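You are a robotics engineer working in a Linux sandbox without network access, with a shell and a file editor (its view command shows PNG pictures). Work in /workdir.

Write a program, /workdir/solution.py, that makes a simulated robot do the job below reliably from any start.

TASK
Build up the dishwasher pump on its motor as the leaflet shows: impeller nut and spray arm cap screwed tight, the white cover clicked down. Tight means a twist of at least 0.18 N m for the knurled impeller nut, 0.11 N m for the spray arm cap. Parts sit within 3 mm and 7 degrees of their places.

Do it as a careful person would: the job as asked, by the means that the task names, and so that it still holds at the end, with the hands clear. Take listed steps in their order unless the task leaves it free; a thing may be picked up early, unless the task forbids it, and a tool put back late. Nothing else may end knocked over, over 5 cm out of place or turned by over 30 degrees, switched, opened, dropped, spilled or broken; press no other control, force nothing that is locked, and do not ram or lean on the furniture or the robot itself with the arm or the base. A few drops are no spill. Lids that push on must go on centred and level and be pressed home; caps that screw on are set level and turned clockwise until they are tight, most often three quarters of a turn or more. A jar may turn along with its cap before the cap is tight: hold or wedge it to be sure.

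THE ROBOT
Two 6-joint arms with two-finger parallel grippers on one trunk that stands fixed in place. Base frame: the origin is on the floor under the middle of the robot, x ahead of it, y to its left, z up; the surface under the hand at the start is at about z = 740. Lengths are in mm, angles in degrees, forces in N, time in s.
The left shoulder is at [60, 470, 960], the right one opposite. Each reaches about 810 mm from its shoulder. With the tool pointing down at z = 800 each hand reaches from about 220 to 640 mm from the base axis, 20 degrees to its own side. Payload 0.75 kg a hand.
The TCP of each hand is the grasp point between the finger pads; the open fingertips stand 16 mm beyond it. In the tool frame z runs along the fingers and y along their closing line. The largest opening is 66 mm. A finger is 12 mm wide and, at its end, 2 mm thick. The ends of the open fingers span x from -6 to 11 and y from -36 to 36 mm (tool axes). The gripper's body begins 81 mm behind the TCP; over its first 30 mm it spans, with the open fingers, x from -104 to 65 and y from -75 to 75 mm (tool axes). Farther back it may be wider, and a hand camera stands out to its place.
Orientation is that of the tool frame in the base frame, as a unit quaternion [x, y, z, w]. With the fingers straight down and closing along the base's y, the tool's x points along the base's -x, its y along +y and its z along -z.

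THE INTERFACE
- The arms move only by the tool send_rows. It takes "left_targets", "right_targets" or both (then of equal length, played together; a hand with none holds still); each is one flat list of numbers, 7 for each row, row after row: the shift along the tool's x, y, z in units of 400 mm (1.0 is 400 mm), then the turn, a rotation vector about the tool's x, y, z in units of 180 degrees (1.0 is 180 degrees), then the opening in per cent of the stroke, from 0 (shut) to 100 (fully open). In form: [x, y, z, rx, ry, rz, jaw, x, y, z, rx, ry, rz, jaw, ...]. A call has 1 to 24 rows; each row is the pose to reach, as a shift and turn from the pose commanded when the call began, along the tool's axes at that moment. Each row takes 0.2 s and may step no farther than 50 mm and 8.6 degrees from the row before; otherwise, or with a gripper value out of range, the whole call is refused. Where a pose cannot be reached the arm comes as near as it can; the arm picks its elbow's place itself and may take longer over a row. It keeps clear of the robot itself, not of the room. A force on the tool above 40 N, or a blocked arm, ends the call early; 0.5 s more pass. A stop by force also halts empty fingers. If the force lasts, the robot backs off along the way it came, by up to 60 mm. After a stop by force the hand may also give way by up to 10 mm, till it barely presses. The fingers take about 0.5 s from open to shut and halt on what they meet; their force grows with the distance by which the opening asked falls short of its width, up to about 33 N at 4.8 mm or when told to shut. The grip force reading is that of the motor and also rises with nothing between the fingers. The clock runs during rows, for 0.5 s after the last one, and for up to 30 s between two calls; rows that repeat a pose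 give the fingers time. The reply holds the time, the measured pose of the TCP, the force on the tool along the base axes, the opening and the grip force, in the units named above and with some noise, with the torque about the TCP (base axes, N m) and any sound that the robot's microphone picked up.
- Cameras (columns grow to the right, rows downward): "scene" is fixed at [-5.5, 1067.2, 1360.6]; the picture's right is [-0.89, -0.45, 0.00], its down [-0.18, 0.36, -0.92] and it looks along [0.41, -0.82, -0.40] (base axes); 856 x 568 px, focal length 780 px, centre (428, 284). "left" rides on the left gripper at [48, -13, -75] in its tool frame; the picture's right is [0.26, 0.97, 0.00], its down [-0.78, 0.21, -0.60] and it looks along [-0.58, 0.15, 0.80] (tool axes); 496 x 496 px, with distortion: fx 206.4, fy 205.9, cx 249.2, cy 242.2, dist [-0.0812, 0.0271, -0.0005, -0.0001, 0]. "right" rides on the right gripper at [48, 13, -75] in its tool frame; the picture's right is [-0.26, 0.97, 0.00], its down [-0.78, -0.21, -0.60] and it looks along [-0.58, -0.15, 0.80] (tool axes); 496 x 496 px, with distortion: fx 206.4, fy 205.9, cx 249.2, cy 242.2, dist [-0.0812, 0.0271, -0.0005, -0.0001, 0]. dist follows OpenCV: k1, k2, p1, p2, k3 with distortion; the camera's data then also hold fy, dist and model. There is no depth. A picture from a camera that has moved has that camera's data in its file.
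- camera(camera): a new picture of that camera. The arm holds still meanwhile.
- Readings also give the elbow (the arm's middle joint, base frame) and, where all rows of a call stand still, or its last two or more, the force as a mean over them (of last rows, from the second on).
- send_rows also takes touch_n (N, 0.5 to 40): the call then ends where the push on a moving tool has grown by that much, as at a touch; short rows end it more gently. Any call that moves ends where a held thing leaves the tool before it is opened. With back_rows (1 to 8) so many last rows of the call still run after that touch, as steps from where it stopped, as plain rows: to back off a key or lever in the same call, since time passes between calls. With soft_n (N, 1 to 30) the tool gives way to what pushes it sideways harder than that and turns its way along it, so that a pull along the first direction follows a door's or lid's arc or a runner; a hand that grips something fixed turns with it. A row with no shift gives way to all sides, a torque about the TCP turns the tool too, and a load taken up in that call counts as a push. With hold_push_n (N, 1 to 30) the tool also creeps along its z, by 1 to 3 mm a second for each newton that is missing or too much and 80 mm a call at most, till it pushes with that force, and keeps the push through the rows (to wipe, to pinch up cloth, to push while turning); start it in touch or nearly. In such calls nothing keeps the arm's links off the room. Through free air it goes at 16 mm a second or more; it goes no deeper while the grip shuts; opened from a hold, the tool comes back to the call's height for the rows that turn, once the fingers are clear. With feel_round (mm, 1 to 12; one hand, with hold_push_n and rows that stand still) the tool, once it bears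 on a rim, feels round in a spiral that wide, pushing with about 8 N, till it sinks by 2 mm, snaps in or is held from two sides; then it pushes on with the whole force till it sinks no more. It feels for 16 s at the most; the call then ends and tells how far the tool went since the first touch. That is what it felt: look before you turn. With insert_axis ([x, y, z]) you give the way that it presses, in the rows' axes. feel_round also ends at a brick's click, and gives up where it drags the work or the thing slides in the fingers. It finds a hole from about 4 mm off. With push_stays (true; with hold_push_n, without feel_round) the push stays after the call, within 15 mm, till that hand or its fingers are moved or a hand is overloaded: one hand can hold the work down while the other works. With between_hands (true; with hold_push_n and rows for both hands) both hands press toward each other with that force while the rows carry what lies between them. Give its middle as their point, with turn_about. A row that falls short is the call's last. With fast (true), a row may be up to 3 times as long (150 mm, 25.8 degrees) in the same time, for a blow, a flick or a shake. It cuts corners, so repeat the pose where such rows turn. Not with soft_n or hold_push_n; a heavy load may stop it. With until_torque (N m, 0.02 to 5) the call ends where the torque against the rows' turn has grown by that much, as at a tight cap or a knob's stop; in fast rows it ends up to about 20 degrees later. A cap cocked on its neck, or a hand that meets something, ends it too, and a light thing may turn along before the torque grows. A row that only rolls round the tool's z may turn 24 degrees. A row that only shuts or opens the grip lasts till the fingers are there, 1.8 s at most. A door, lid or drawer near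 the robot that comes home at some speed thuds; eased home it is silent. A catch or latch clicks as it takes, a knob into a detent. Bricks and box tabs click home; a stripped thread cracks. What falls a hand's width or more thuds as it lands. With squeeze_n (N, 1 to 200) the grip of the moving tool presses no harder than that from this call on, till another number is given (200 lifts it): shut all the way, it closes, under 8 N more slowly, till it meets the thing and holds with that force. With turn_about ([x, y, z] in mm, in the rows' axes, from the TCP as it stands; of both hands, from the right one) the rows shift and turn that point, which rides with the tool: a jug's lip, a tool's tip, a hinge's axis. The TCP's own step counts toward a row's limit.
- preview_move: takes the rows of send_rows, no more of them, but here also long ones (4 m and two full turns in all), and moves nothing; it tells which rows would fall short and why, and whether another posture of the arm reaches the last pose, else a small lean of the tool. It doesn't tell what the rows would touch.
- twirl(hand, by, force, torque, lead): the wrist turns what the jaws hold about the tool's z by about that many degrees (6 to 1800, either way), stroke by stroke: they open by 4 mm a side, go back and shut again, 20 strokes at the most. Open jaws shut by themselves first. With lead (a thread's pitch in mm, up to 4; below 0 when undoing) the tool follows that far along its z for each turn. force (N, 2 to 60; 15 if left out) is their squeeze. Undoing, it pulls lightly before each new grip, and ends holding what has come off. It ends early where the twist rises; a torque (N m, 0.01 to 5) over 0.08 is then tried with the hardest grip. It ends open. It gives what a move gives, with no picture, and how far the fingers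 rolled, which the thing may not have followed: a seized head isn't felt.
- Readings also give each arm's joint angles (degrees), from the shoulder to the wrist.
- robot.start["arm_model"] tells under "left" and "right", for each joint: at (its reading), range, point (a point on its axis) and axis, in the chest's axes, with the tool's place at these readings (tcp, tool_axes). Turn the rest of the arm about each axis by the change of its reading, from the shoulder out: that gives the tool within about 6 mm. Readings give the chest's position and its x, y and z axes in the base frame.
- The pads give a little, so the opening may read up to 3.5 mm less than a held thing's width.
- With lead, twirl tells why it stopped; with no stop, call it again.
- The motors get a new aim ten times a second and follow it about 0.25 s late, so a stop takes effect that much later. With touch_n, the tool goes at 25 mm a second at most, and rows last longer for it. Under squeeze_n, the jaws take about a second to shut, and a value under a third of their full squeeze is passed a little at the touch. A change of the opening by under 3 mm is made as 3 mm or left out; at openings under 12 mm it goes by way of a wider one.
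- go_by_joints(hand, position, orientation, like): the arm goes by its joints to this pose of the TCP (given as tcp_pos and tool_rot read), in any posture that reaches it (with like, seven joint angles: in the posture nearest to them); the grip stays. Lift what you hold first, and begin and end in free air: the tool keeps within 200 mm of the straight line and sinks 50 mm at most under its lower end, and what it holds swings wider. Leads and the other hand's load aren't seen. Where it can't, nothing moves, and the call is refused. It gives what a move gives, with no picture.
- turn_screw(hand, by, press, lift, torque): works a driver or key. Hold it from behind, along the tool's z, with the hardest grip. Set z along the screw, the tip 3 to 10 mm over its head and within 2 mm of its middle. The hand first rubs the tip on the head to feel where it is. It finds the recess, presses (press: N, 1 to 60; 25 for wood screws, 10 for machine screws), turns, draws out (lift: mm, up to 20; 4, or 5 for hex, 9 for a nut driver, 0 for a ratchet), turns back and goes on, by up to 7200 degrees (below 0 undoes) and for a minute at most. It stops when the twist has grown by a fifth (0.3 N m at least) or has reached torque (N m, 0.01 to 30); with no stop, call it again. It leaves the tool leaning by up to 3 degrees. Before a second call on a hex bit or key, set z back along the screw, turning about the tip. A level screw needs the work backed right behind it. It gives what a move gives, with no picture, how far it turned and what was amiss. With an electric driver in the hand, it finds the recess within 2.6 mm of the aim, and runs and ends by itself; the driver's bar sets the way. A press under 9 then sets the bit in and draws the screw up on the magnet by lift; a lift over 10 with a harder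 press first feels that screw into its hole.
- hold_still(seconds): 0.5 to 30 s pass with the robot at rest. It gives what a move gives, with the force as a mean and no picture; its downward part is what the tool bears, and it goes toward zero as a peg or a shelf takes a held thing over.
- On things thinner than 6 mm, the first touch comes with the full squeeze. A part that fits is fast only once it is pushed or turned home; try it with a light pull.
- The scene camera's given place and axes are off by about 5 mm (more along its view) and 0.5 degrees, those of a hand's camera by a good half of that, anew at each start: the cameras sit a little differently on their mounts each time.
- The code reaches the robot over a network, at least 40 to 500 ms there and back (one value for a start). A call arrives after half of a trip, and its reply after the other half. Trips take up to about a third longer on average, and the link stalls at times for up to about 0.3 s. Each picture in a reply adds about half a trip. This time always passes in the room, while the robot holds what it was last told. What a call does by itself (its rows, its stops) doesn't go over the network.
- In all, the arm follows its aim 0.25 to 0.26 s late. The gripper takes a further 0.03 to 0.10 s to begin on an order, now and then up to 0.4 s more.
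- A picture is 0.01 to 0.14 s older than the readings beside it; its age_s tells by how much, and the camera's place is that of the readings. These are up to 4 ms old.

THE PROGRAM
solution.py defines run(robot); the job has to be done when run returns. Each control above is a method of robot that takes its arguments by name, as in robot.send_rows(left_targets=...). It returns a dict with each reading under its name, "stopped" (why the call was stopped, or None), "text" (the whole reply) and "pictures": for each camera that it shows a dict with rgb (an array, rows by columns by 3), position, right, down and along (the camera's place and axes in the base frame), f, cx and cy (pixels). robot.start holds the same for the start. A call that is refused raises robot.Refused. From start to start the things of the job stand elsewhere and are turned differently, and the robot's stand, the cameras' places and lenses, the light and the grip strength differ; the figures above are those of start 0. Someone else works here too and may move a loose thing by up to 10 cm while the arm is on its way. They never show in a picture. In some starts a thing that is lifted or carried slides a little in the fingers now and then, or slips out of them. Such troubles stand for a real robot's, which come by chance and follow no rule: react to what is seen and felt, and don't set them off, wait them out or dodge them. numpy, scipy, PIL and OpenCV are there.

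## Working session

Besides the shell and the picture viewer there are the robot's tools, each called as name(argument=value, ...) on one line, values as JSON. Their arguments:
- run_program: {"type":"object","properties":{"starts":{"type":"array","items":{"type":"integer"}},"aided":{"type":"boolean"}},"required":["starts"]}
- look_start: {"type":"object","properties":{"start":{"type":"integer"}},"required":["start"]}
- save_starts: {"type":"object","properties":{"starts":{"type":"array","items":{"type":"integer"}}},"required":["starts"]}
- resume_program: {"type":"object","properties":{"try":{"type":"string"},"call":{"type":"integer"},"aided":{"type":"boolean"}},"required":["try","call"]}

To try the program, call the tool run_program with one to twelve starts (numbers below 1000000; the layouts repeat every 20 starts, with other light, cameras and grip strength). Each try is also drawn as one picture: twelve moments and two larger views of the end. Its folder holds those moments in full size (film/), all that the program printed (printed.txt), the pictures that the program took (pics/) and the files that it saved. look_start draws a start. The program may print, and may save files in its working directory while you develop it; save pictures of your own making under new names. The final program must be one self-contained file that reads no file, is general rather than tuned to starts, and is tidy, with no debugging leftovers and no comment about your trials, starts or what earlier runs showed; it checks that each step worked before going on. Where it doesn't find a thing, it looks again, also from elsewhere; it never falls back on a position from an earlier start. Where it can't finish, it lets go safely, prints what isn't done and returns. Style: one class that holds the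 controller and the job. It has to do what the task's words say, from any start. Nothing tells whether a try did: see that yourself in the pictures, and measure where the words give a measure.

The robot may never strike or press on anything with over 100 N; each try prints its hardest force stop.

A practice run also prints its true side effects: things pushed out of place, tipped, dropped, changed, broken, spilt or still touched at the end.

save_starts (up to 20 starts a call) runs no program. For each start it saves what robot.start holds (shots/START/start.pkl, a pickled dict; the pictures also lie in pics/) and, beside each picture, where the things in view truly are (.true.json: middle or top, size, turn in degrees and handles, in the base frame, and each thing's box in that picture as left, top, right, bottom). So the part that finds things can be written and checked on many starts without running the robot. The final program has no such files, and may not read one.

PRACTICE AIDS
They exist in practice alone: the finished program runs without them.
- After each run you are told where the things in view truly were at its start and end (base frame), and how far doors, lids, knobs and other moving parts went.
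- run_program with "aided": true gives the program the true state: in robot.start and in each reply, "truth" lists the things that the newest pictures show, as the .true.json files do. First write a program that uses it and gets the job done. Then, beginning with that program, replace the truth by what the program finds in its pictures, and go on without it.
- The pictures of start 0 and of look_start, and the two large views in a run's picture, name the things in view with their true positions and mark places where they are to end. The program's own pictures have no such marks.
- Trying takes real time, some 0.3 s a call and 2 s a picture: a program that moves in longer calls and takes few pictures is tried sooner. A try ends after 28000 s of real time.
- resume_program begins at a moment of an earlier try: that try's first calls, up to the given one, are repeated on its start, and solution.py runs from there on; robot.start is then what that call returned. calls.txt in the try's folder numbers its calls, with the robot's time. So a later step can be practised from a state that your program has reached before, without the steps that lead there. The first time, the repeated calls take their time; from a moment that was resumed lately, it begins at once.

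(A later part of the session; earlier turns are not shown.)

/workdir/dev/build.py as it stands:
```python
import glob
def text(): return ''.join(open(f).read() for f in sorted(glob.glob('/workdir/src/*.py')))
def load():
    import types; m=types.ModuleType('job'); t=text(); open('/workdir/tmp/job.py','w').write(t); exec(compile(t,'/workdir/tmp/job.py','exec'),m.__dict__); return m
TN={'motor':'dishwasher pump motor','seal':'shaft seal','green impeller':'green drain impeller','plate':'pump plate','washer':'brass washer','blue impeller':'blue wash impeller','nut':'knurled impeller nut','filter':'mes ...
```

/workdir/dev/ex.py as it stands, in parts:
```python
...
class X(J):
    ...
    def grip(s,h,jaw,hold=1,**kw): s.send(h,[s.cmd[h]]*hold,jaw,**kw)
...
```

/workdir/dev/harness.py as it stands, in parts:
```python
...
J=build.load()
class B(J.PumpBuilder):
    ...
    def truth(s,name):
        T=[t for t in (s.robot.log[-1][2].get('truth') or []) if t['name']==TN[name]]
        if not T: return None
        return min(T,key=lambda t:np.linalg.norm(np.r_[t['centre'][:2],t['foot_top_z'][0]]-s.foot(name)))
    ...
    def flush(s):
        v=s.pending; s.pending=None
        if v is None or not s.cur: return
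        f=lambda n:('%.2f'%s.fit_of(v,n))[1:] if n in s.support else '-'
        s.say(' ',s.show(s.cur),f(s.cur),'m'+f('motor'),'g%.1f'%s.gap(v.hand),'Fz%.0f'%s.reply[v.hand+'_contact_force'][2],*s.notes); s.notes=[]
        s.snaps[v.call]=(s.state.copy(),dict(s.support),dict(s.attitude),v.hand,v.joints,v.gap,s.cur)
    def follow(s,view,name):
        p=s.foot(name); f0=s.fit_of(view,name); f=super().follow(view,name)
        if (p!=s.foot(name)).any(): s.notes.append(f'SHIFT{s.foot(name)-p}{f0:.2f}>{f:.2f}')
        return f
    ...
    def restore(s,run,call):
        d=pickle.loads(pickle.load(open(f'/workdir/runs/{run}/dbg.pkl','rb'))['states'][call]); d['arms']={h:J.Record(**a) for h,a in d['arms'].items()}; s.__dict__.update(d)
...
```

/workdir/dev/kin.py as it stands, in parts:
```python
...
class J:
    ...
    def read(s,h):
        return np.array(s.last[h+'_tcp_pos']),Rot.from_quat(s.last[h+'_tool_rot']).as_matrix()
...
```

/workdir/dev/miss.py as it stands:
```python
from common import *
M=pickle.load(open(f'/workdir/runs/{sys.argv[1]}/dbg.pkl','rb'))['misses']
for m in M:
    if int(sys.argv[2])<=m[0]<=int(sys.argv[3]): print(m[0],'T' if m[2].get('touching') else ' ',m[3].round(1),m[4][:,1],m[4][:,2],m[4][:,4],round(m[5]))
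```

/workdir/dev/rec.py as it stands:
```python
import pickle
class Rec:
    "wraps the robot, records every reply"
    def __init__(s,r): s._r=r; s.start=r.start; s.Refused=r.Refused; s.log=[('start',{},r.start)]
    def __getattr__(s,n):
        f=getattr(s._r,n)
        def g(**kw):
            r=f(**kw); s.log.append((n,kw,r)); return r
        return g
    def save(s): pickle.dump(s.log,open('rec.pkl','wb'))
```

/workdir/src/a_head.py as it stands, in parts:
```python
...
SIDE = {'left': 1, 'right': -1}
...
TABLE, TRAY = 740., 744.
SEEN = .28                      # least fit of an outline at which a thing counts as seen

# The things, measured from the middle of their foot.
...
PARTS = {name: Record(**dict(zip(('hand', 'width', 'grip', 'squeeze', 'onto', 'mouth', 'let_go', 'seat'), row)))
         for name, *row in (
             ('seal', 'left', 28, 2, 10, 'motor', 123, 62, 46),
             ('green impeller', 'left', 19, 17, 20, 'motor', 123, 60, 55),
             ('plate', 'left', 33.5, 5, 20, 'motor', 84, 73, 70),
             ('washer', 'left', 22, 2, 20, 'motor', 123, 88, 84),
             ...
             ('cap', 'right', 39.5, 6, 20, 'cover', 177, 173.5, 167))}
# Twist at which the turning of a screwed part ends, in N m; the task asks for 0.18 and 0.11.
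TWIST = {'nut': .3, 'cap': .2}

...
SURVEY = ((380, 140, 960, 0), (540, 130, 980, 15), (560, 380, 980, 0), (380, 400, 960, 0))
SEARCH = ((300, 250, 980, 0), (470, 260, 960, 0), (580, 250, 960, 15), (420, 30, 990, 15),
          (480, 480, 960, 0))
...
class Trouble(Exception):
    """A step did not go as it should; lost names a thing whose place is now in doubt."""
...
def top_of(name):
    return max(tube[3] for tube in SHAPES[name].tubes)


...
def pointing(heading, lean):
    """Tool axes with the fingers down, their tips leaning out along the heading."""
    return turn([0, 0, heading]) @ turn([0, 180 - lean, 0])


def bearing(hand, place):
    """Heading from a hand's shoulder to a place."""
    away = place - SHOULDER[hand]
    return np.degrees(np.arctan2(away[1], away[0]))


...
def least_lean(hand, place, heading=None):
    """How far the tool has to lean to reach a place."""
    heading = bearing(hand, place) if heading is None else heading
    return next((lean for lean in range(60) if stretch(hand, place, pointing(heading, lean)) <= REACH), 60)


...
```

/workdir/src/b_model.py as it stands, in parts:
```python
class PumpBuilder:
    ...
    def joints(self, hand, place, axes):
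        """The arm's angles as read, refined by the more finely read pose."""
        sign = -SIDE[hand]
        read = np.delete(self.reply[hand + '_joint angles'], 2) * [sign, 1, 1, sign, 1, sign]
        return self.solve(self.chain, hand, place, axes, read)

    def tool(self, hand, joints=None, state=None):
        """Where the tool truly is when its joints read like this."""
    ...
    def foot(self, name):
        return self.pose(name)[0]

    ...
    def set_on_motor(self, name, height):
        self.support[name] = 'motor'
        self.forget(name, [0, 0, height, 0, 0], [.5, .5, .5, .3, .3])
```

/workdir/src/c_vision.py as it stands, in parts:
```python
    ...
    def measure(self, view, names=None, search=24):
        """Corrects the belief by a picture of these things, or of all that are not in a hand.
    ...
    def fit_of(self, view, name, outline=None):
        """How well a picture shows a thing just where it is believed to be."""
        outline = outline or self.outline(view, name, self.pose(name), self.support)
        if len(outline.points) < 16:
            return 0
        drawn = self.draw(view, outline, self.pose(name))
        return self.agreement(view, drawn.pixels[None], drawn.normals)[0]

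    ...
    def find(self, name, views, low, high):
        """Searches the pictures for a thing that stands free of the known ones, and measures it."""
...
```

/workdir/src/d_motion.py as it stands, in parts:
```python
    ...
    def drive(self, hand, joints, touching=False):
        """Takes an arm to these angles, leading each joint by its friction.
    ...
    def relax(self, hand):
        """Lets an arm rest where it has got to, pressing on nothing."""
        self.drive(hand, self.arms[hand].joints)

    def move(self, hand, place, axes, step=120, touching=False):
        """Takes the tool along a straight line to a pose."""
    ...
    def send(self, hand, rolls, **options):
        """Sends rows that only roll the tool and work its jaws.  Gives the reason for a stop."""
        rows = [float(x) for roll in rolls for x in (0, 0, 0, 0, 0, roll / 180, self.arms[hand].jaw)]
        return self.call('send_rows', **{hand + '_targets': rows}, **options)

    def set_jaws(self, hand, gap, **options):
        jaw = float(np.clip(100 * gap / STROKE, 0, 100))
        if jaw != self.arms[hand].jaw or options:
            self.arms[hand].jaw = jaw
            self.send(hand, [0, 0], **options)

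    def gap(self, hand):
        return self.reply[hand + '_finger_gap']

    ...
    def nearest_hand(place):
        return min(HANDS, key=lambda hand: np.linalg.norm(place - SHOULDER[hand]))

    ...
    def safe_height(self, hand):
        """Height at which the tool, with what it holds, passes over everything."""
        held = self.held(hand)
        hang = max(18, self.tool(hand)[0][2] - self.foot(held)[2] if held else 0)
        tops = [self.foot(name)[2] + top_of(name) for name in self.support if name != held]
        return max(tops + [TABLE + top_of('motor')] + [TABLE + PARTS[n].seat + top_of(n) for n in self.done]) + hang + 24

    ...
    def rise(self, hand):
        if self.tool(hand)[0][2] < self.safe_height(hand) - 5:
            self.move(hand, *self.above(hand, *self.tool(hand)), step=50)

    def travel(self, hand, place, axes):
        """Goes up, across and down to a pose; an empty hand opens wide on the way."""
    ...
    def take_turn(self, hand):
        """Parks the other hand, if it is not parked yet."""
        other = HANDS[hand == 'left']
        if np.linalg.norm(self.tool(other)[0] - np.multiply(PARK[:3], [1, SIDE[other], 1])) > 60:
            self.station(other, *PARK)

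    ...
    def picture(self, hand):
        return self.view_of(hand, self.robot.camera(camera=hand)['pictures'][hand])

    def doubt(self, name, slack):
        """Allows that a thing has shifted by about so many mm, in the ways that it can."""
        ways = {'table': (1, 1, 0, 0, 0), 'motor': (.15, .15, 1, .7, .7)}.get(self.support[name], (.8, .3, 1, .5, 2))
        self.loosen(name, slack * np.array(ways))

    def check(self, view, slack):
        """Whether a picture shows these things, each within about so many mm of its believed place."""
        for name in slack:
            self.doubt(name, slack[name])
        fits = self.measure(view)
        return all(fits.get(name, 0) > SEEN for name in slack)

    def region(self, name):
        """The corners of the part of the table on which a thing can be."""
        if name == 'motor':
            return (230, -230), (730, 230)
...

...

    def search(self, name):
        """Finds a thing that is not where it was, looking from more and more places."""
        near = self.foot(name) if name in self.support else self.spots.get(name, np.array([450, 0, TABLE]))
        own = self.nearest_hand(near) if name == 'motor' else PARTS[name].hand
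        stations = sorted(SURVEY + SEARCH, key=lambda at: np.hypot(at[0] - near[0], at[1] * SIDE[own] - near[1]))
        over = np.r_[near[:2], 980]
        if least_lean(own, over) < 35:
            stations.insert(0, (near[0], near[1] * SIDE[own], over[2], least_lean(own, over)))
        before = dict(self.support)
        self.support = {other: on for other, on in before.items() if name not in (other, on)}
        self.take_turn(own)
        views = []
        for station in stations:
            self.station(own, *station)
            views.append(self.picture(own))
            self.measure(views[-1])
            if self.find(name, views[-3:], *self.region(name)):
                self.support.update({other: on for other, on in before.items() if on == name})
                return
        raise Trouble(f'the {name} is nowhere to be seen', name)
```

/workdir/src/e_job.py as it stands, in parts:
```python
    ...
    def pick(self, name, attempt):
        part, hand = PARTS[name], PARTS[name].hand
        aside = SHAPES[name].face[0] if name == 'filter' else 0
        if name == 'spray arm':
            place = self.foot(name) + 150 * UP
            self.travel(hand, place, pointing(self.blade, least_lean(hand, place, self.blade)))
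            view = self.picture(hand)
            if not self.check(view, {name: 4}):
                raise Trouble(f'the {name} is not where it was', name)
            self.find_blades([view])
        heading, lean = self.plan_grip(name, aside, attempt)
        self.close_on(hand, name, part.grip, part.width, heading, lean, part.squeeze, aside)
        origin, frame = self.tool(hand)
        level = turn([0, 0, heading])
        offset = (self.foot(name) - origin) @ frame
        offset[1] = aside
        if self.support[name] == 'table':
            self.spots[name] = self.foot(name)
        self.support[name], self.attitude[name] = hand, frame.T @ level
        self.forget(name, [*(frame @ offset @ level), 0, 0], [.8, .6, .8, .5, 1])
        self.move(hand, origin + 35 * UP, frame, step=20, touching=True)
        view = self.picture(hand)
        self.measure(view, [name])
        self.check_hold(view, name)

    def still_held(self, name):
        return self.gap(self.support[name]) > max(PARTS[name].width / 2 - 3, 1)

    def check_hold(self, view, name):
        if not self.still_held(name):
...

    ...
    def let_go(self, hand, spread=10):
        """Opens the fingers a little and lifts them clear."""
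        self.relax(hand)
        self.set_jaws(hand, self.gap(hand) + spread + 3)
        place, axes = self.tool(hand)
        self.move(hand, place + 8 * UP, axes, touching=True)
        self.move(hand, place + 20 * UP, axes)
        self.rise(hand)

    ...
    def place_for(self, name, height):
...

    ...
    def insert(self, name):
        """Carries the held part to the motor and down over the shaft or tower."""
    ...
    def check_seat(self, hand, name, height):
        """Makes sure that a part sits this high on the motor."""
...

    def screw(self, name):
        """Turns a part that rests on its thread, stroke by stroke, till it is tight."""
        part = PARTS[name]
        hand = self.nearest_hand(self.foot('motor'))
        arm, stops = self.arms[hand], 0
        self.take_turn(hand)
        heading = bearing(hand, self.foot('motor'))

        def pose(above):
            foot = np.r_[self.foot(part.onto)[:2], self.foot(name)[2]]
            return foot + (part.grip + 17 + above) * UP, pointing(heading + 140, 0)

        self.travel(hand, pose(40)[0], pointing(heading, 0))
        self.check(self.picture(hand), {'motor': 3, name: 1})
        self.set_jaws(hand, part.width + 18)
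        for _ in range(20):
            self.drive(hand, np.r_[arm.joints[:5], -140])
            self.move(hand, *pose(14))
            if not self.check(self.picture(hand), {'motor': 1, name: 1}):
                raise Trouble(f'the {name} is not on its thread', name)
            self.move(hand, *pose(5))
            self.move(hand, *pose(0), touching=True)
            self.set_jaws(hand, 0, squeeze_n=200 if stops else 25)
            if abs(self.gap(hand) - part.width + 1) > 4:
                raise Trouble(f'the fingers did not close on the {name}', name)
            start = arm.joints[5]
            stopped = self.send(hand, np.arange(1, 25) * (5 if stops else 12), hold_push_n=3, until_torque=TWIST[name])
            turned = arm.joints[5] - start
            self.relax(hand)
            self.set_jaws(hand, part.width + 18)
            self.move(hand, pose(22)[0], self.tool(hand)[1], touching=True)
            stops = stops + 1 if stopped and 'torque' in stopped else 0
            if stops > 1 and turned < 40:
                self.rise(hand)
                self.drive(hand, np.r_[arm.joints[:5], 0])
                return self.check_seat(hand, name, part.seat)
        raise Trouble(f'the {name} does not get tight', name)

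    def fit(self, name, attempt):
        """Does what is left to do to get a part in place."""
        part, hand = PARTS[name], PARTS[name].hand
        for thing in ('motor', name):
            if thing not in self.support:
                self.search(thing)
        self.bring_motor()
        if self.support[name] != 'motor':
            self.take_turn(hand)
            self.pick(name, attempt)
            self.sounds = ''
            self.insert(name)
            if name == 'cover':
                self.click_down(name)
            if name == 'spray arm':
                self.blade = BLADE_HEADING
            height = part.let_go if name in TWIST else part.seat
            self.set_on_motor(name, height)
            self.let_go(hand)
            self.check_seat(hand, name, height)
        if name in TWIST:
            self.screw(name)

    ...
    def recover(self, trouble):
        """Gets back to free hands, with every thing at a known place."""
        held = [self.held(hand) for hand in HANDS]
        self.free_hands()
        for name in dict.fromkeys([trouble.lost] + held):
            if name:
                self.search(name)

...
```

```bash
cd /workdir; sed -n '1,/pick washer/p' runs/025_start8/trace.txt | grep -E "SHIFT|TROUB|STOP|found" ; cut -c1-150 runs/025_start8/trace.txt | sed -n '/pick washer/,$p' | head -170
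```

```text
[63]   0.2 0.2 63.3 t2.1 (0 1 63 t0) .41 m.61 g26.6 Fz2 ->62 SHIFT[-0.7  0.8  1.5]0.34>0.45
[166] pick washer 0
[166] close_on left head -41 lean 8
[170]   19.9 165.7 3.8 t0.0 (19 166 4 t0) .77 m.00 g65.8 Fz0
[174]   19.7 165.6 3.8 t0.0 (19 166 4 t0) .71 m.00 g41.8 Fz2
[177]    shut 20.6 tool miss [-0.3  0.4 -2.2] F [1.1, -1.2, 4.3]
[180]   20.4 165.7 41.1 t0.5 (20 166 40 t1) .73 m.00 g20.6 Fz-2
[187]   -0.4 -0.3 142.7 t0.1 (-1 0 140 t1) .69 m.73 g20.6 Fz1
[189]   -0.0 0.3 131.0 t0.0 (0 0 129 t1) .67 m.78 g20.6 Fz1 ->132
[191]   -0.1 0.4 125.4 t0.0 (0 0 123 t1) .69 m.77 g20.6 Fz2 ->126
[193]   -0.2 0.5 120.6 t0.0 (0 1 119 t1) .68 m.77 g20.6 Fz1 ->121
[195]   -0.3 0.7 114.3 t0.2 (0 1 112 t0) .62 m.71 g20.6 Fz1 ->116
[197]   -0.1 0.1 106.4 t0.0 (0 0 104 t1) .54 m.74 g20.6 Fz1 ->107
[200]   -0.2 0.4 87.1 t0.1 (0 0 85 t1) .58 m.71 g20.6 Fz1 ->88
[205] check_seat left washer 84
[207]   0.5 -0.0 84.4 t0.1 (0 1 84 t0) .57 m.75 g65.8 Fz-1
[207] pick blue impeller 0
[207] close_on left head -32 lean 8
[211]   104.8 193.1 4.3 t0.2 (104 194 4 t0) .60 m.00 g65.8 Fz1
[215]   104.8 193.1 4.3 t0.2 (104 194 4 t0) .53 m.00 g38.7 Fz1
[219]    shut 18.1 tool miss [ 0.7 -0.8  1.3] F [2.6, -1.6, -0.8]
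[222]   104.8 192.7 39.8 t0.9 (104 193 39 t0) .63 m.00 g18.1 Fz-2
[228]   0.6 0.3 142.1 t0.2 (0 1 141 t1) .56 m.80 g18.1 Fz-1
[230]   0.3 1.0 129.9 t0.3 (0 2 129 t1) .57 m.80 g18.1 Fz1 ->132
[232]   0.4 1.1 125.9 t0.2 (0 2 125 t1) .57 m.80 g18.1 Fz1 ->126
[234]   -0.1 0.6 127.1 t0.2 (-1 1 126 t1) .57 m.81 g18.1 Fz-1 ->126
[236]   0.3 0.1 120.4 t0.2 (0 1 119 t1) .57 m.78 g18.1 Fz1 ->121
[238]   0.2 0.2 116.4 t0.1 (0 1 115 t1) .57 m.78 g18.1 Fz1 ->116
[240]   0.2 0.2 107.4 t0.1 (0 1 106 t1) .57 m.77 g18.1 Fz1 ->107
[242]   0.3 0.1 96.8 t0.1 (0 1 96 t1) .52 m.73 g18.1 Fz2 ->96
[247] check_seat left blue impeller 92
[249]   0.3 -0.3 92.1 t0.2 (0 1 92 t0) .52 m.75 g65.9 Fz-1
[249] pick nut 0
[249] close_on left head -28 lean 8
[254]   184.4 191.4 4.5 t0.0 (184 192 4 t0) .68 m.00 g65.9 Fz2
[258]   184.5 191.4 4.5 t0.1 (184 192 4 t0) .65 m.00 g45.0 Fz2
[262]    shut 25.0 tool miss [-2.4 -0.1 -0.8] F [4.3, -2.2, -0.6]
[265]   184.5 190.9 39.9 t0.4 (184 191 40 t0) .57 m.00 g25.0 Fz-1
[272]   0.5 0.2 142.7 t0.1 (0 0 142 t1) .55 m.78 g25.0 Fz-1
[274]   0.1 0.4 131.1 t0.2 (0 1 130 t0) .55 m.80 g25.0 Fz1 ->132
[276]   -0.0 0.8 124.7 t0.2 (0 1 124 t0) .65 m.79 g25.0 Fz1 ->126
[278]   -0.3 0.3 120.3 t0.2 (0 0 119 t0) .58 m.77 g25.0 Fz8 ->121
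[280]   -0.2 0.3 120.3 t0.1 (0 0 119 t0) .58 m.78 g25.0 Fz1 ->118
[285] check_seat left nut 118.5
[287]   0.5 -0.2 119.2 t0.1 (0 0 119 t0) .58 m.76 g65.9 Fz-0
[287] screw nut
[289]   0.4 -0.1 119.7 t0.3 (0 0 119 t0) .57 m.78 g65.9 Fz-2
[293]   0.5 -0.3 119.6 t1.4 (0 0 119 t0) .35 m.73 g44.0 Fz2
[296]    shut 24.6 tool miss [-0.1 -0.4 -1.5] F [-0.2, -0.1, 6.1]
[297]    stroke 287 T [-0.09, 0.11, 0.05] F [2.7, -3.2, 5.0] [  1.    0.5 134.3] gap 24.3
[303]   0.5 -0.4 119.2 t2.3 (0 0 118 t0) .43 m.74 g43.4 Fz2
[306]    shut 25.0 tool miss [-0.2 -0.3 -2.3] F [-1.8, 2.7, 1.5]
[307]    stroke 288 T [-0.24, -0.12, 0.0] F [0.7, 1.8, -3.0] [  1.1   0.6 135.1] gap 25.0
[313]   0.4 -0.5 118.6 t2.8 (0 0 117 t0) .44 m.75 g43.8 Fz1
[316]    shut 24.5 tool miss [-0.2  1.3 -5.1] F [0.8, 0.1, 5.6]
[317]    stroke 288 T [-0.07, 0.05, 0.07] F [-1.3, 2.4, 12.3] [ -0.1   1.  132.4] gap 24.3
[323]   0.4 -0.8 118.0 t3.0 (0 0 116 t0) .43 m.76 g43.4 Fz1
[326]    shut 25.0 tool miss [-0.2  0.9 -3.3] F [-2.6, 4.7, 0.3]
[327]    stroke 288 T [0.15, 0.06, 0.04] F [-0.6, 0.0, 12.6] [  0.3   0.9 133.3] gap 25.0
[333]   0.5 -0.9 117.1 t3.2 (0 0 115 t0) .46 m.76 g43.8 Fz1
[336]    shut 24.6 tool miss [-0.   0.8 -3.6] F [-1.0, 3.2, 0.4]
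[337]    stroke 287 T [-0.26, 0.01, 0.02] F [-1.5, 2.4, 1.4] [  0.9   0.8 131.7] gap 24.3
[343]   0.6 -0.9 116.4 t3.2 (0 0 114 t0) .43 m.77 g43.4 Fz2
[346]    shut 25.0 tool miss [ 0.4  1.  -3.2] F [-0.3, 1.2, 2.7]
[347]    stroke 288 T [-0.07, -0.01, 0.04] F [-3.1, 2.6, 8.4] [  0.9   0.8 132.3] gap 25.0
[353]   0.6 -0.9 115.2 t3.2 (0 0 113 t0) .45 m.76 g43.8 Fz1
[356]    shut 24.5 tool miss [ 0.2 -0.2 -1.3] F [2.5, -2.7, 6.4]
[357]    stroke 287 T [-0.16, 0.0, -0.01] F [1.2, -0.4, 1.1] [  2.    0.6 132.4] gap 24.3
[363]   0.6 -0.9 114.3 t3.6 (0 0 112 t0) .43 m.76 g43.4 Fz-1
[366]    shut 25.0 tool miss [ 0.5  1.5 -5.4] F [-1.4, 4.8, 0.7]
[367]   STOP stopped in row 24 (left hand): the held thing left the tool; the commanded pose is now the measured one []
[367]    stroke 284 T [0.07, 0.04, 0.01] F [4.5, -6.7, -4.0] [  1.6  -5.8 127.8] gap 0.0
[373]   0.6 -0.9 114.3 t3.6 (0 0 112 t0) .06 m.34 g43.7 Fz-0
[373] TROUBLE the nut is not on its thread
[374] search nut
[381]   nut lost - m.36 g65.8 Fz-2
[383]   nut lost - m.29 g65.8 Fz2
[386]   nut lost - m.26 g65.8 Fz-0
[389]   nut lost - m0.08 g65.8 Fz-2
[393]   nut lost - m.26 g65.8 Fz0
[396]   nut lost - m.29 g65.8 Fz-1
[398]   nut lost - m.00 g65.8 Fz-1
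[402]   nut lost - m.00 g65.8 Fz-1
[405]   nut lost - m.00 g65.8 Fz-2
[408]   nut lost - m.00 g65.8 Fz-0
[408] TROUBLE the nut is nowhere to be seen
[408] search nut
[412]   nut lost - m.00 g65.8 Fz-2
[414]   nut lost - m.00 g65.8 Fz0
[417]   nut lost - m0.12 g65.8 Fz-2
[420]   nut lost - m.29 g65.8 Fz0
[423]   nut lost - m.00 g65.8 Fz-1
[427]   nut lost - m.27 g65.8 Fz-1
[430]   nut lost - m.32 g65.8 Fz-2
[434]   nut lost - m.28 g65.8 Fz-0
[437]   nut lost - m.00 g65.8 Fz-1
[440]   nut lost - m.00 g65.8 Fz-1
[440] TROUBLE the nut is nowhere to be seen
[440] search nut
[444]   nut lost - m.00 g65.8 Fz-2
[446]   nut lost - m.00 g65.8 Fz0
[449]   nut lost - m0.07 g65.8 Fz-2
[452]   nut lost - m.30 g65.8 Fz1
[455]   nut lost - m.00 g65.8 Fz-1
[459]   nut lost - m.26 g65.8 Fz-1
[462]   nut lost - m.33 g65.8 Fz-1
[466]   nut lost - m.27 g65.8 Fz-1
[469]   nut lost - m.00 g65.8 Fz-1
[472]   nut lost - m.00 g65.8 Fz0
[472] TROUBLE the nut is nowhere to be seen
[472] search nut
[476]   nut lost - m.00 g65.8 Fz-2
[478]   nut lost - m.00 g65.8 Fz0
[481]   nut lost - m0.09 g65.8 Fz-2
[484]   nut lost - m.33 g65.8 Fz-0
[487]   nut lost - m.00 g65.8 Fz-2
[491]   nut lost - m.26 g65.8 Fz0
[493]   nut lost - m.31 g65.8 Fz-2
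[497]   nut lost - m.26 g65.8 Fz-1
[500]   nut lost - m.00 g65.8 Fz-1
[503]   nut lost - m.00 g65.8 Fz-1
[503] TROUBLE the nut is nowhere to be seen
[503] search nut
[507]   nut lost - m.00 g65.8 Fz-2
[509]   nut lost - m.00 g65.8 Fz1
[512]   nut lost - m0.07 g65.8 Fz-1
[515]   nut lost - m.31 g65.8 Fz-0
[518]   nut lost - m.00 g65.8 Fz-1
[522]   nut lost - m.29 g65.8 Fz-0
[525]   nut lost - m.32 g65.8 Fz-1
[529]   nut lost - m.25 g65.8 Fz-0
[532]   nut lost - m.00 g65.8 Fz0
[535]   nut lost - m.00 g65.8 Fz-1
[535] TROUBLE the nut is nowhere to be seen
[535] search nut
[539]   nut lost - m.00 g65.8 Fz-2
[541]   nut lost - m.00 g65.8 Fz1
[544]   nut lost - m0.06 g65.8 Fz-2
[547]   nut lost - m.31 g65.8 Fz1
[550]   nut lost - m.00 g65.8 Fz-2
[554]   nut lost - m.31 g65.8 Fz-1
[556]   nut lost - m.32 g65.8 Fz-1
[560]   nut lost - m.24 g65.8 Fz0
[563]   nut lost - m.00 g65.8 Fz-0
[566]   nut lost - m.00 g65.8 Fz-1
[566] TROUBLE the nut is nowhere to be seen
```

```bash
cd /workdir && export OMP_NUM_THREADS=1; python dev/miss.py 025_start8 300 346; python - <<'E'
import pickle,glob
for r in('011_start8','012_start8','013_start8'):
    try: L=pickle.load(open(f'/workdir/runs/{r}/rec.pkl','rb'))
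    except Exception as e: print(r,e); continue
    q=None
    for i,l in enumerate(L):
        if 'left_joint angles' not in l[2]: continue
        if isinstance(l[1],dict) and 'until_torque' in l[1]: print(r,i,l[1]['until_torque'],round(l[2]['left_joint angles'][6]-q),l[2]['left_wrist_torque'][2],l[2]['left_finger_gap'],l[2]['left_grasp_force'],(l[2]['stopped'] or '')[:130])
        q=l[2]['left_joint angles'][6]
E
```

```text
300 T [-0.  -0.6  0.9] [-0.07  0.02] [-0.02  0.14] [-0.14  0.  ] 574
302   [ 0.4 -0.2 -0.1] [-0.07  0.08] [-0.02  0.09] [-0.09  0.  ] 572
304   [-0.3  0.8 -0.7] [-0.07  0.18] [-0.02 -0.01] [-0.03  0.  ] 570
305 T [ 0.6  0.1 -0.6] [-0.07  0.18] [-0.02 -0.01] [-0.03  0.  ] 569
310 T [ 0.3 -0.7  1.4] [-0.07  0.18] [-0.02 -0.01] [-0.03  0.  ] 575
312   [ 0.3 -0.3 -0.8] [-0.07  0.07] [-0.02  0.05] [-0.05  0.  ] 572
314   [0.4 0.  2.6] [-0.08  0.07] [-0.02  0.15] [-0.12  0.  ] 570
315 T [ 0.2 -0.3 -0.7] [-0.08  0.07] [-0.02  0.15] [-0.12  0.  ] 569
320 T [ 0.1 -0.2  1.8] [-0.08  0.07] [-0.02  0.15] [-0.12  0.  ] 575
322   [ 0.4  0.2 -0.4] [-0.08  0.02] [-0.02  0.17] [-0.12  0.  ] 572
324   [ 0.  -0.3  3.9] [0.09 0.02] [-0.02  0.2 ] [-0.16  0.  ] 570
325 T [ 0.3 -0.1  0.3] [0.09 0.02] [-0.02  0.2 ] [-0.16  0.  ] 569
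330 T [ 0.6  0.2 -0.8] [0.09 0.02] [-0.02  0.2 ] [-0.16  0.  ] 574
332   [ 0.  -0.1 -0.4] [0.09 0.05] [-0.02  0.16] [-0.12  0.  ] 572
334   [0.3 0.3 2.5] [0.09 0.05] [-0.02  0.14] [-0.12  0.  ] 570
335 T [-0.1  0.2 -1.1] [0.09 0.05] [-0.02  0.14] [-0.12  0.  ] 569
340 T [-0.2 -0.2 -0.4] [0.09 0.05] [-0.02  0.14] [-0.12  0.  ] 573
342   [ 0.3  0.2 -0.6] [0.09 0.07] [-0.02  0.11] [-0.07  0.  ] 572
344   [ 0.5 -0.5  4.3] [0.09 0.07] [-0.02  0.19] [-0.14  0.  ] 570
345 T [-0.5 -0.4 -0.7] [0.09 0.07] [-0.02  0.19] [-0.14  0.  ] 569
011_start8 [Errno 2] No such file or directory: '/workdir/runs/011_start8/rec.pkl'
012_start8 [Errno 2] No such file or directory: '/workdir/runs/012_start8/rec.pkl'
013_start8 [Errno 2] No such file or directory: '/workdir/runs/013_start8/rec.pkl'
```

```bash
cd /workdir && export OMP_NUM_THREADS=1; python - <<'E'
import pickle,numpy as np
np.set_printoptions(precision=2,suppress=True,linewidth=170)
L=pickle.load(open('/workdir/runs/025_start8/rec.pkl','rb'))
last=None
for i,l in enumerate(L[:368]):
    r=l[2]
    if 'left_joint angles' not in r: continue
    q=np.array(r['left_joint angles'])[[0,1,3,4,5]]; p=np.array(r['left_tcp_pos'])
    if last and l[0]=='send_rows' and i>250: print(i,'dt %.1f'%(r['clock']-last[2]),q-last[0],p-last[1],r['left_finger_gap'],r['left_grasp_force'],[k for k in l[1] if 'targ' not in k][:1])
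    last=(q,p,r['clock'])
E
grep -n "until_torque" runs/01[1-3]_start8/calls.txt | sed -E 's/"left_targets": \[[^]]*\]//' | cut -c1-200 | tail -8; grep -iE "torq|stroke" runs/012_start8/printed.txt | tail -12 | cut -c1-250
```

```text
255 dt 2.5 [ 0.   0.2  0.4  0.3 -0.2] [-2.   0.1 -4.1] 45.0 0.1 []
262 dt 2.1 [ 0.1 -0.1  0.3  0.1 -0.2] [-1.4 -0.4 -0.7] 25.0 18.8 ['squeeze_n']
282 dt 1.3 [ 0.  -0.1  0.   0.   0. ] [0.  0.1 0. ] 38.1 0.0 []
286 dt 1.3 [ 0.  -0.3 -0.1  0.   0. ] [ 0.5 -0.3  2.7] 65.9 0.2 []
290 dt 2.1 [ 0.   0.4 -0.6  0.   0.4] [ 0.4 -0.5 -0.2] 44.0 0.1 []
296 dt 1.7 [ 0.   0.   0.2 -0.1 -0.3] [ 0.  -0.1 -1. ] 24.6 24.5 ['squeeze_n']
297 dt 5.6 [-0.1  0.2  0.3  0.  -0.4] [ 1.   0.9 -3.8] 24.3 22.8 ['hold_push_n']
299 dt 1.4 [0. 0. 0. 0. 0.] [0.  0.1 0. ] 43.4 0.0 []
306 dt 1.5 [ 0.   0.1  0.2  0.  -0.2] [-0.6  0.1 -1.7] 25.0 24.2 ['squeeze_n']
307 dt 5.5 [ 0.   0.2 -0.1 -0.2  0.1] [ 0.9  0.9 -1.8] 25.0 24.7 ['hold_push_n']
309 dt 1.3 [0. 0. 0. 0. 0.] [0.1 0.  0.1] 43.8 0.1 []
316 dt 1.9 [ 0.   0.4  0.  -0.2  0.1] [ 0.   1.6 -4.3] 24.5 24.3 ['squeeze_n']
317 dt 5.5 [ 0.   0.1  0.2  0.  -0.2] [-0.6 -0.4 -1.1] 24.3 23.9 ['hold_push_n']
319 dt 1.3 [0. 0. 0. 0. 0.] [-0.1  0.1  0.1] 43.4 0.1 []
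326 dt 1.7 [-0.1  0.5 -0.2  0.1  0.3] [-0.3  1.3 -3.6] 25.0 24.1 ['squeeze_n']
327 dt 5.5 [ 0.  -0.2  0.7  0.  -0.7] [-0.2 -0.1 -1.4] 25.0 24.4 ['hold_push_n']
329 dt 2.3 [ 0.   0.   0.   0.  -0.1] [ 0.   0.1 -0.1] 43.8 0.0 []
336 dt 1.7 [ 0.1  0.1  0.4 -0.3 -0.5] [-0.1  0.6 -2.4] 24.6 23.8 ['squeeze_n']
337 dt 5.5 [ 0.   0.   0.3  0.1 -0.3] [ 0.1 -0.2 -1.8] 24.3 22.6 ['hold_push_n']
339 dt 1.3 [ 0.   0.   0.   0.  -0.1] [ 0.2 -0.2 -0.1] 43.4 0.1 []
346 dt 1.5 [-0.1  0.1  0.2  0.  -0.1] [ 1.   0.8 -2.5] 25.0 24.9 ['squeeze_n']
347 dt 5.5 [ 0.   0.1  0.1  0.  -0.2] [-0.3 -0.5 -0.9] 25.0 24.5 ['hold_push_n']
349 dt 2.1 [ 0.   0.   0.1 -0.1 -0.1] [ 0.   0.1 -0.2] 43.8 0.0 []
356 dt 1.5 [ 0.   0.   0.5 -0.1 -0.5] [ 0.   0.  -1.8] 24.5 24.1 ['squeeze_n']
357 dt 5.5 [ 0.  -0.5  1.  -0.2 -1.2] [ 0.9  0.5 -1.4] 24.3 23.7 ['hold_push_n']
359 dt 1.3 [ 0.   0.   0.1  0.  -0.1] [ 0.2 -0.2 -0.1] 43.4 0.1 []
366 dt 1.8 [ 0.   0.4 -0.2 -0.2  0.3] [ 0.3  1.1 -3.4] 25.0 23.4 ['squeeze_n']
367 dt 7.3 [ 0.3  0.1  0.1  0.1 -2. ] [ 0.3 -7.6 -1.3] 0.0 13.1 ['hold_push_n']
[-0.01, -0.03, -0.19] 45.0 ['stopped in row 11 (left hand): the torque grew by the amount asked; the commanded pose is now the measured one']
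```

```bash
cd /workdir && python - <<'E'
p='/workdir/src/d_motion.py'; t=open(p).read()
t=t.replace('''            self.arms[hand].jaw = jaw
            self.send''','''            self.relax(hand)
            self.arms[hand].jaw = jaw
            self.send''')
open(p,'w').write(t)
p='/workdir/src/e_job.py'; t=open(p).read()
t=t.replace('''        self.relax(hand)
        self.set_jaws(hand, self.gap(hand) + spread + 3)''','''        self.set_jaws(hand, self.gap(hand) + spread + 3)''')
t=t.replace('''            self.relax(hand)
            self.set_jaws(hand, part.width + 18)''','''            self.set_jaws(hand, part.width + 18)''')
open(p,'w').write(t)
E
cat > solution.py <<'E'
import sys; sys.path.insert(0,'/workdir/dev')
import harness; from harness import J,np,pickle
def job(b):
    b.restore('025_start8',365); h='left'; arm=b.arms[h]
    p=b.tool(h)[0]; b.relax(h); print('relax',b.tool(h)[0]-p)
    b.set_jaws(h,0,squeeze_n=200); print(b.gap(h),b.reply['left_grasp_force'],b.tool(h)[0]-p); q=arm.joints[5]; o=''
    for i in range(34):
        s=b.send(h,[4]); T=b.reply['left_wrist_torque'][2]; t=b.truth('nut'); m=b.truth('motor')
        o+=f" {arm.joints[5]-q:.0f}:{T:.2f}/{b.gap(h):.0f}"
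        if i%4==3: b.picture(h); t=b.truth('nut'); m=b.truth('motor'); o+=f" [nut {t['yaw']:.0f} mot {m['yaw']:.0f} {m['centre'][:2]}]\n"
    print(o)
def run(robot): harness.run(robot,job)
E
```

```text
(no output)
```

resume_program(try="025_start8", call=365, aided=true)

```text
start 8: the program ran to its end; ended at 449 s after 47 calls; force stops 0; side effects: washer nut is still touched; picture: runs/026_start8/film.png
truly, at the start (base frame, mm): dishwasher pump motor middle [372.0, 11.0, 801.0], turned -97.0 degrees; shaft seal middle [321.0, 179.0, 748.0], turned -92.0 degrees; green drain impeller middle [391.0, 270.0, 758.0], turned -63.0 degrees; pump plate middle [366.0, 398.0, 750.0], turned -50.0 degrees; brass washer middle [391.0, 177.0, 748.0], turned -92.0 degrees; blue wash impeller middle [476.0, 205.0, 754.0], turned -92.0 degrees; mesh filter middle [510.0, 354.0, 766.0], turned -92.0 degrees; red bearing ring middle [373.0, -165.0, 748.0], turned -91.0 degrees; red bearing ring middle [322.0, -278.0, 748.0], turned 25.0 degrees; spray arm middle [399.0, -351.0, 753.0], turned -1.0 degrees; knurled impeller nut middle [556.0, 203.0, 750.0], turned -92.0 degrees; pump cover middle [482.0, -208.0, 795.0], turned -91.0 degrees; spray arm cap middle [292.0, -204.0, 757.0], turned -91.0 degrees; spray arm tray middle [401.0, -266.0, 746.0], turned -91.0 degrees; wide pump tray middle [439.0, 291.0, 746.0], turned -92.0 degrees; pump leaflet middle [720.0, -2.0, 873.0], turned -90.0 degrees
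truly, at the end (base frame, mm): dishwasher pump motor middle [372.0, 11.0, 801.0], turned -97.0 degrees; pump plate middle [371.0, 12.0, 816.0], turned -93.0 degrees; blue wash impeller middle [372.0, 11.0, 842.0], turned -115.0 degrees; mesh filter middle [510.0, 354.0, 766.0], turned -92.0 degrees; red bearing ring middle [373.0, -165.0, 748.0], turned -91.0 degrees; red bearing ring middle [322.0, -278.0, 748.0], turned 25.0 degrees; spray arm middle [399.0, -351.0, 753.0], turned -1.0 degrees; knurled impeller nut middle [372.0, 11.0, 858.0], turned -86.0 degrees; pump cover middle [482.0, -208.0, 795.0], turned -91.0 degrees; spray arm cap middle [292.0, -204.0, 757.0], turned -91.0 degrees; spray arm tray middle [401.0, -266.0, 746.0], turned -91.0 degrees; wide pump tray middle [439.0, 291.0, 746.0], turned -92.0 degrees; pump leaflet middle [720.0, -2.0, 873.0], turned -90.0 degrees; ginger tin middle [385.0, -735.0, 778.0], turned -95.0 degrees; nutmeg tin middle [465.0, -735.0, 778.0], turned -84.0 degrees
relax [ 0.1 -0.3 -0.6]
24.8 31.2 [-0.2 -0.5 -0.5]
 4:0.04/25 7:0.00/25 11:0.02/25 15:-0.01/25 [nut 34 mot -97 [372.0, 11.0]]
 20:0.01/25 24:0.04/25 27:0.01/25 32:0.00/25 [nut 18 mot -97 [372.0, 11.0]]
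 36:0.02/25 40:0.04/25 44:0.07/25 48:0.09/25 [nut 2 mot -97 [372.0, 11.0]]
 52:0.05/25 56:0.07/25 60:0.03/25 63:0.03/25 [nut -14 mot -97 [372.0, 11.0]]
 67:-0.01/25 72:0.02/25 76:0.04/25 80:0.00/25 [nut -30 mot -97 [372.0, 11.0]]
 84:0.06/25 88:0.01/25 92:0.02/25 96:0.03/25 [nut -46 mot -97 [372.0, 11.0]]
 100:0.02/25 104:0.04/25 108:0.05/25 112:0.05/25 [nut -62 mot -97 [372.0, 11.0]]
 116:0.01/25 119:0.03/25 124:0.03/25 127:0.04/25 [nut -78 mot -97 [372.0, 11.0]]
 131:0.02/25 135:0.06/25
calls 46 clock 448.7 cpu 1
```

```bash
cd /workdir && sed -i "s/    for i in range(34):/    b.send(h,np.arange(1,14)*12.)\n    for i in range(28):/; s/b.send(h,\[4\])/b.send(h,[3])/" solution.py
```

```text
(no output)
```

resume_program(try="025_start8", call=365, aided=true)

```text
start 8: the program ran to its end; ended at 447 s after 41 calls; force stops 0; side effects: washer nut is still touched; picture: runs/027_start8/film.png
truly, at the start (base frame, mm): dishwasher pump motor middle [372.0, 11.0, 801.0], turned -97.0 degrees; shaft seal middle [321.0, 179.0, 748.0], turned -92.0 degrees; green drain impeller middle [391.0, 270.0, 758.0], turned -63.0 degrees; pump plate middle [366.0, 398.0, 750.0], turned -50.0 degrees; brass washer middle [391.0, 177.0, 748.0], turned -92.0 degrees; blue wash impeller middle [476.0, 205.0, 754.0], turned -92.0 degrees; mesh filter middle [510.0, 354.0, 766.0], turned -92.0 degrees; red bearing ring middle [373.0, -165.0, 748.0], turned -91.0 degrees; red bearing ring middle [322.0, -278.0, 748.0], turned 25.0 degrees; spray arm middle [399.0, -351.0, 753.0], turned -1.0 degrees; knurled impeller nut middle [556.0, 203.0, 750.0], turned -92.0 degrees; pump cover middle [482.0, -208.0, 795.0], turned -91.0 degrees; spray arm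 cap middle [292.0, -204.0, 757.0], turned -91.0 degrees; spray arm tray middle [401.0, -266.0, 746.0], turned -91.0 degrees; wide pump tray middle [439.0, 291.0, 746.0], turned -92.0 degrees; pump leaflet middle [720.0, -2.0, 873.0], turned -90.0 degrees
truly, at the end (base frame, mm): dishwasher pump motor middle [370.0, 11.0, 802.0], turned -99.0 degrees; pump plate middle [369.0, 11.0, 817.0], turned -95.0 degrees; blue wash impeller middle [369.0, 11.0, 842.0], turned -126.0 degrees; mesh filter middle [510.0, 354.0, 766.0], turned -92.0 degrees; red bearing ring middle [373.0, -165.0, 748.0], turned -91.0 degrees; red bearing ring middle [322.0, -278.0, 748.0], turned 25.0 degrees; spray arm middle [399.0, -351.0, 753.0], turned -1.0 degrees; knurled impeller nut middle [369.0, 11.0, 858.0], turned -142.0 degrees; pump cover middle [482.0, -208.0, 795.0], turned -91.0 degrees; spray arm cap middle [292.0, -204.0, 757.0], turned -91.0 degrees; spray arm tray middle [401.0, -266.0, 746.0], turned -91.0 degrees; wide pump tray middle [439.0, 291.0, 746.0], turned -92.0 degrees; pump leaflet middle [720.0, -2.0, 873.0], turned -90.0 degrees; ginger tin middle [385.0, -735.0, 778.0], turned -95.0 degrees; nutmeg tin middle [465.0, -735.0, 778.0], turned -84.0 degrees
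relax [-0.5  0.9 -1.3]
24.8 31.2 [-0.   0.6 -1.2]
 158:0.09/25 161:0.13/25 164:0.10/25 167:0.12/25 [nut -118 mot -97 [372.0, 11.0]]
 170:0.17/25 173:0.18/25 176:0.22/25 179:0.25/25 [nut -129 mot -97 [372.0, 11.0]]
 181:0.31/25 184:0.33/25 188:0.28/25 191:0.23/25 [nut -134 mot -97 [372.0, 11.0]]
 194:0.20/25 197:0.11/24 200:0.12/24 203:0.15/24 [nut -135 mot -97 [372.0, 11.0]]
 206:0.27/24 209:0.33/24 211:0.34/24 214:0.36/24 [nut -138 mot -97 [372.0, 11.0]]
 218:0.23/24 221:0.26/24 224:0.09/24 227:0.09/24 [nut -139 mot -97 [371.0, 11.0]]
 230:0.16/24 233:0.18/24 236:0.24/24 239:0.22/24 [nut -142 mot -99 [370.0, 11.0]]

calls 40 clock 446.4 cpu 1
```

```bash
cd /workdir
python - <<'E'
p='/workdir/src/a_head.py'; t=open(p).read()
t=t.replace("# Twist at which the turning of a screwed part ends, in N m; the task asks for 0.18 and 0.11.\nTWIST = {'nut': .3, 'cap': .2}","# Growth of the twist that ends a stroke, in N m; the wrist runs on by some degrees after it.\nTWIST = {'nut': .21, 'cap': .16}")
open(p,'w').write(t)
p='/workdir/src/e_job.py'; t=open(p).read()
a=t.index("    def screw(self"); b=t.index("    def fit(self, name")
t=t[:a]+'''    def screw(self, name):
        """Turns a part that rests on its thread till two strokes in a row end on its twist."""
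        part, hand = PARTS[name], self.nearest_hand(self.foot('motor'))
        arm, firm = self.arms[hand], False
        heading = bearing(hand, self.foot('motor'))

        def place(above):
            return self.place_for(name, part.seat + 21.5 + above)

        self.take_turn(hand)
        self.travel(hand, place(45), pointing(heading, 0))
        self.watch_motor(self.picture(hand), name, 4)
        self.set_jaws(hand, part.width + 18)
        for _ in range(16):
            self.drive(hand, np.r_[arm.joints[:5], -140])
            self.move(hand, place(8), pointing(heading + 140, 0), step=20)
            self.watch_motor(self.picture(hand), name, 1)
            self.move(hand, place(0), pointing(heading + 140, 0), touching=True)
            self.set_jaws(hand, 0, squeeze_n=200)
            if abs(self.gap(hand) - part.width + 1) > 4:
                raise Trouble(f'the fingers did not close on the {name}', name)
            stopped = self.send(hand, np.arange(1, 25) * (2 if firm else 12), hold_push_n=3, until_torque=TWIST[name])
            self.set_jaws(hand, part.width + 18)
            self.move(hand, place(8), self.tool(hand)[1], touching=True)
            if stopped and 'torque grew' not in stopped:
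                raise Trouble(stopped, name)
            if stopped and firm:
                self.rise(hand)
                self.drive(hand, np.r_[arm.joints[:5], 0])
                return self.check_seat(hand, name, part.seat)
            firm = bool(stopped)
        raise Trouble(f'the {name} does not get tight', name)

'''+t[b:]
t=t.replace('''        self.check_hold(view, name)
        self.doubt('motor', slack)''','''        self.check_hold(view, name)
        self.watch_motor(view, name, slack)

    def watch_motor(self, view, name, slack):
        self.doubt('motor', slack)''')
open(p,'w').write(t)

p='/workdir/src/d_motion.py'; t=open(p).read()
a=t.index("    def search(self")
t=t[:a]+'''    def search_table(self, name, near):
        """Looks for a thing on the table from more and more places.  Gives whether it is found."""
        hand = self.nearest_hand(near) if name == 'motor' else PARTS[name].hand
        x, y = near[0], near[1] * SIDE[hand]
        lean = least_lean(hand, np.r_[near[:2], 980])
        stations = sorted(SURVEY + SEARCH, key=lambda station: np.hypot(station[0] - x, station[1] - y))
        self.take_turn(hand)
        views = []
        for station in [(x, y, 980, lean)] * (lean < 35) + stations:
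            self.station(hand, *station)
            views.append(self.picture(hand))
            self.measure(views[-1])
            if self.find(name, views[-3:], *self.region(name)):
                return True
        return False

    def search_stack(self, name):
        """Looks for a part at any height on the shaft or tower.  Gives whether it is found."""
        part, hand = PARTS[name], PARTS[name].hand
        for _ in range(2):
            place = np.r_[self.foot('motor')[:2], TABLE + part.mouth + top_of(name) + 35]
            place[2] = max(place[2], self.safe_height(hand))
            self.take_turn(hand)
            self.travel(hand, place, pointing(bearing(hand, place), least_lean(hand, place)))
            view = self.picture(hand)
            if self.check(view, {'motor': 4}):
                break
            self.search('motor')

        def fit(height):
            self.set_on_motor(name, height)
            return self.fit_of(view, name)

        self.set_on_motor(name, max(np.arange(part.seat, part.mouth + 6), key=fit))
        if self.follow(view, name) < CLEARLY_SEEN:
            del self.support[name]
        return name in self.support

    def search(self, name):
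        """Finds a thing whose place is in doubt."""
        near = self.foot(name) if name in self.support else self.spots.get(name, np.array([450, 0, TABLE]))
        self.support = {other: on for other, on in self.support.items() if name not in (other, on)}
        if name == 'motor':
            found = self.search_table(name, near)
            self.support.update(dict.fromkeys(self.done if found else (), 'motor'))
        elif np.hypot(*(near - self.foot('motor'))[:2]) < 100:
            found = self.search_stack(name) or self.search_table(name, near)
        else:
            found = self.search_table(name, near) or self.search_stack(name)
        if not found:
            raise Trouble(f'the {name} is nowhere to be seen', name)

'''
open(p,'w').write(t)
p='/workdir/src/a_head.py'; t=open(p).read()
t=t.replace("SEEN = .28                      # least fit of an outline at which a thing counts as seen","SEEN = .28                      # least fit of an outline at which a thing counts as seen\nCLEARLY_SEEN = .42              # the same, where it is not known to be")
open(p,'w').write(t)
p='/workdir/src/e_job.py'; t=open(p).read()
t=t.replace("        if self.support[name] != 'motor':\n            self.take_turn","        if self.support[name] != 'motor' or self.foot(name)[2] > TABLE + (part.let_go if name in TWIST else part.seat) + 3:\n            self.take_turn")
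t=t.replace("""        for name in dict.fromkeys([trouble.lost] + held):
            if name:
""","""        for name in ('motor', *PARTS):
            if name in (trouble.lost, *held) or (name == 'motor' and name not in self.support):
""")
open(p,'w').write(t)
p='/workdir/dev/harness.py'; t=open(p).read()
t=t.replace("        if v is None or not s.cur: return\n","        if v is None or not s.cur or s.cur not in s.support: return\n")
open(p,'w').write(t)
E
cat > solution.py <<'E'
import sys; sys.path.insert(0,'/workdir/dev')
import harness; from harness import J,np,pickle
def job(b):
    b.restore('025_start8',362); b.survey=lambda:None
    for n in b.done: del J.PARTS[n].hand; J.PARTS[n].hand='left'
    b.set_on_motor('nut',113); b.complete0=b.complete; done=list(b.done); b.done=[]
    b.complete=lambda n: n in done or b.complete0(n)
    b.dump=lambda: harness.pickle.dumps({k:v for k,v in harness.B.dump0(b).items() if k not in('survey','complete','complete0','dump')})
    J.ATTEMPTS=2; b.run()
def run(robot): harness.run(robot,job)
E
python - <<'E'
p='/workdir/dev/harness.py'; t=open(p).read()
t+='''
def resume(robot,run_,call,prepare=None,attempts=3):
    "goes on with the job from the belief that an earlier try had after that call"
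    def job(b):
        b.restore(run_,call); done=list(b.done); b.done=[]; J.ATTEMPTS=attempts
        B.survey=lambda s:None; real=B.complete; B.complete=lambda s,n: n in done or real(s,n)
        if prepare: prepare(b)
        b.run()
    run(robot,job)
'''
open(p,'w').write(t)
E
cat > solution.py <<'E'
import sys; sys.path.insert(0,'/workdir/dev')
import harness
def run(robot): harness.resume(robot,'025_start8',365,lambda b:b.set_on_motor('nut',113),2)
E
```

```text
(no output)
```

resume_program(try="025_start8", call=365, aided=true)

```text
start 8: the program ran to its end; ended at 542 s after 121 calls; force stops 0; side effects: none; picture: runs/028_start8/film.png
truly, at the start (base frame, mm): dishwasher pump motor middle [372.0, 11.0, 801.0], turned -97.0 degrees; shaft seal middle [321.0, 179.0, 748.0], turned -92.0 degrees; green drain impeller middle [391.0, 270.0, 758.0], turned -63.0 degrees; pump plate middle [366.0, 398.0, 750.0], turned -50.0 degrees; brass washer middle [391.0, 177.0, 748.0], turned -92.0 degrees; blue wash impeller middle [476.0, 205.0, 754.0], turned -92.0 degrees; mesh filter middle [510.0, 354.0, 766.0], turned -92.0 degrees; red bearing ring middle [373.0, -165.0, 748.0], turned -91.0 degrees; red bearing ring middle [322.0, -278.0, 748.0], turned 25.0 degrees; spray arm middle [399.0, -351.0, 753.0], turned -1.0 degrees; knurled impeller nut middle [556.0, 203.0, 750.0], turned -92.0 degrees; pump cover middle [482.0, -208.0, 795.0], turned -91.0 degrees; spray arm cap middle [292.0, -204.0, 757.0], turned -91.0 degrees; spray arm tray middle [401.0, -266.0, 746.0], turned -91.0 degrees; wide pump tray middle [439.0, 291.0, 746.0], turned -92.0 degrees; pump leaflet middle [720.0, -2.0, 873.0], turned -90.0 degrees
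truly, at the end (base frame, mm): dishwasher pump motor middle [372.0, 11.0, 801.0], turned -97.0 degrees; pump plate middle [371.0, 12.0, 816.0], turned -93.0 degrees; blue wash impeller middle [371.0, 11.0, 842.0], turned -115.0 degrees; mesh filter middle [508.0, 355.0, 766.0], turned -88.0 degrees; red bearing ring middle [373.0, -165.0, 748.0], turned -91.0 degrees; red bearing ring middle [322.0, -278.0, 748.0], turned 25.0 degrees; spray arm middle [399.0, -351.0, 753.0], turned -1.0 degrees; pump cover middle [482.0, -208.0, 795.0], turned -91.0 degrees; spray arm cap middle [292.0, -204.0, 757.0], turned -91.0 degrees; spray arm tray middle [401.0, -266.0, 746.0], turned -91.0 degrees; wide pump tray middle [439.0, 291.0, 746.0], turned -92.0 degrees; ginger tin middle [385.0, -735.0, 778.0], turned -95.0 degrees; nutmeg tin middle [465.0, -735.0, 778.0], turned -84.0 degrees; swivel spout middle [650.0, 555.0, 792.0], turned -90.0 degrees
55 filter: the filter sits askew in the fingers
94 filter: the filter sits askew in the fingers
Not done: filter, cover, lower ring, spray arm, upper ring, cap
calls 120 clock 542.4 cpu 2
```

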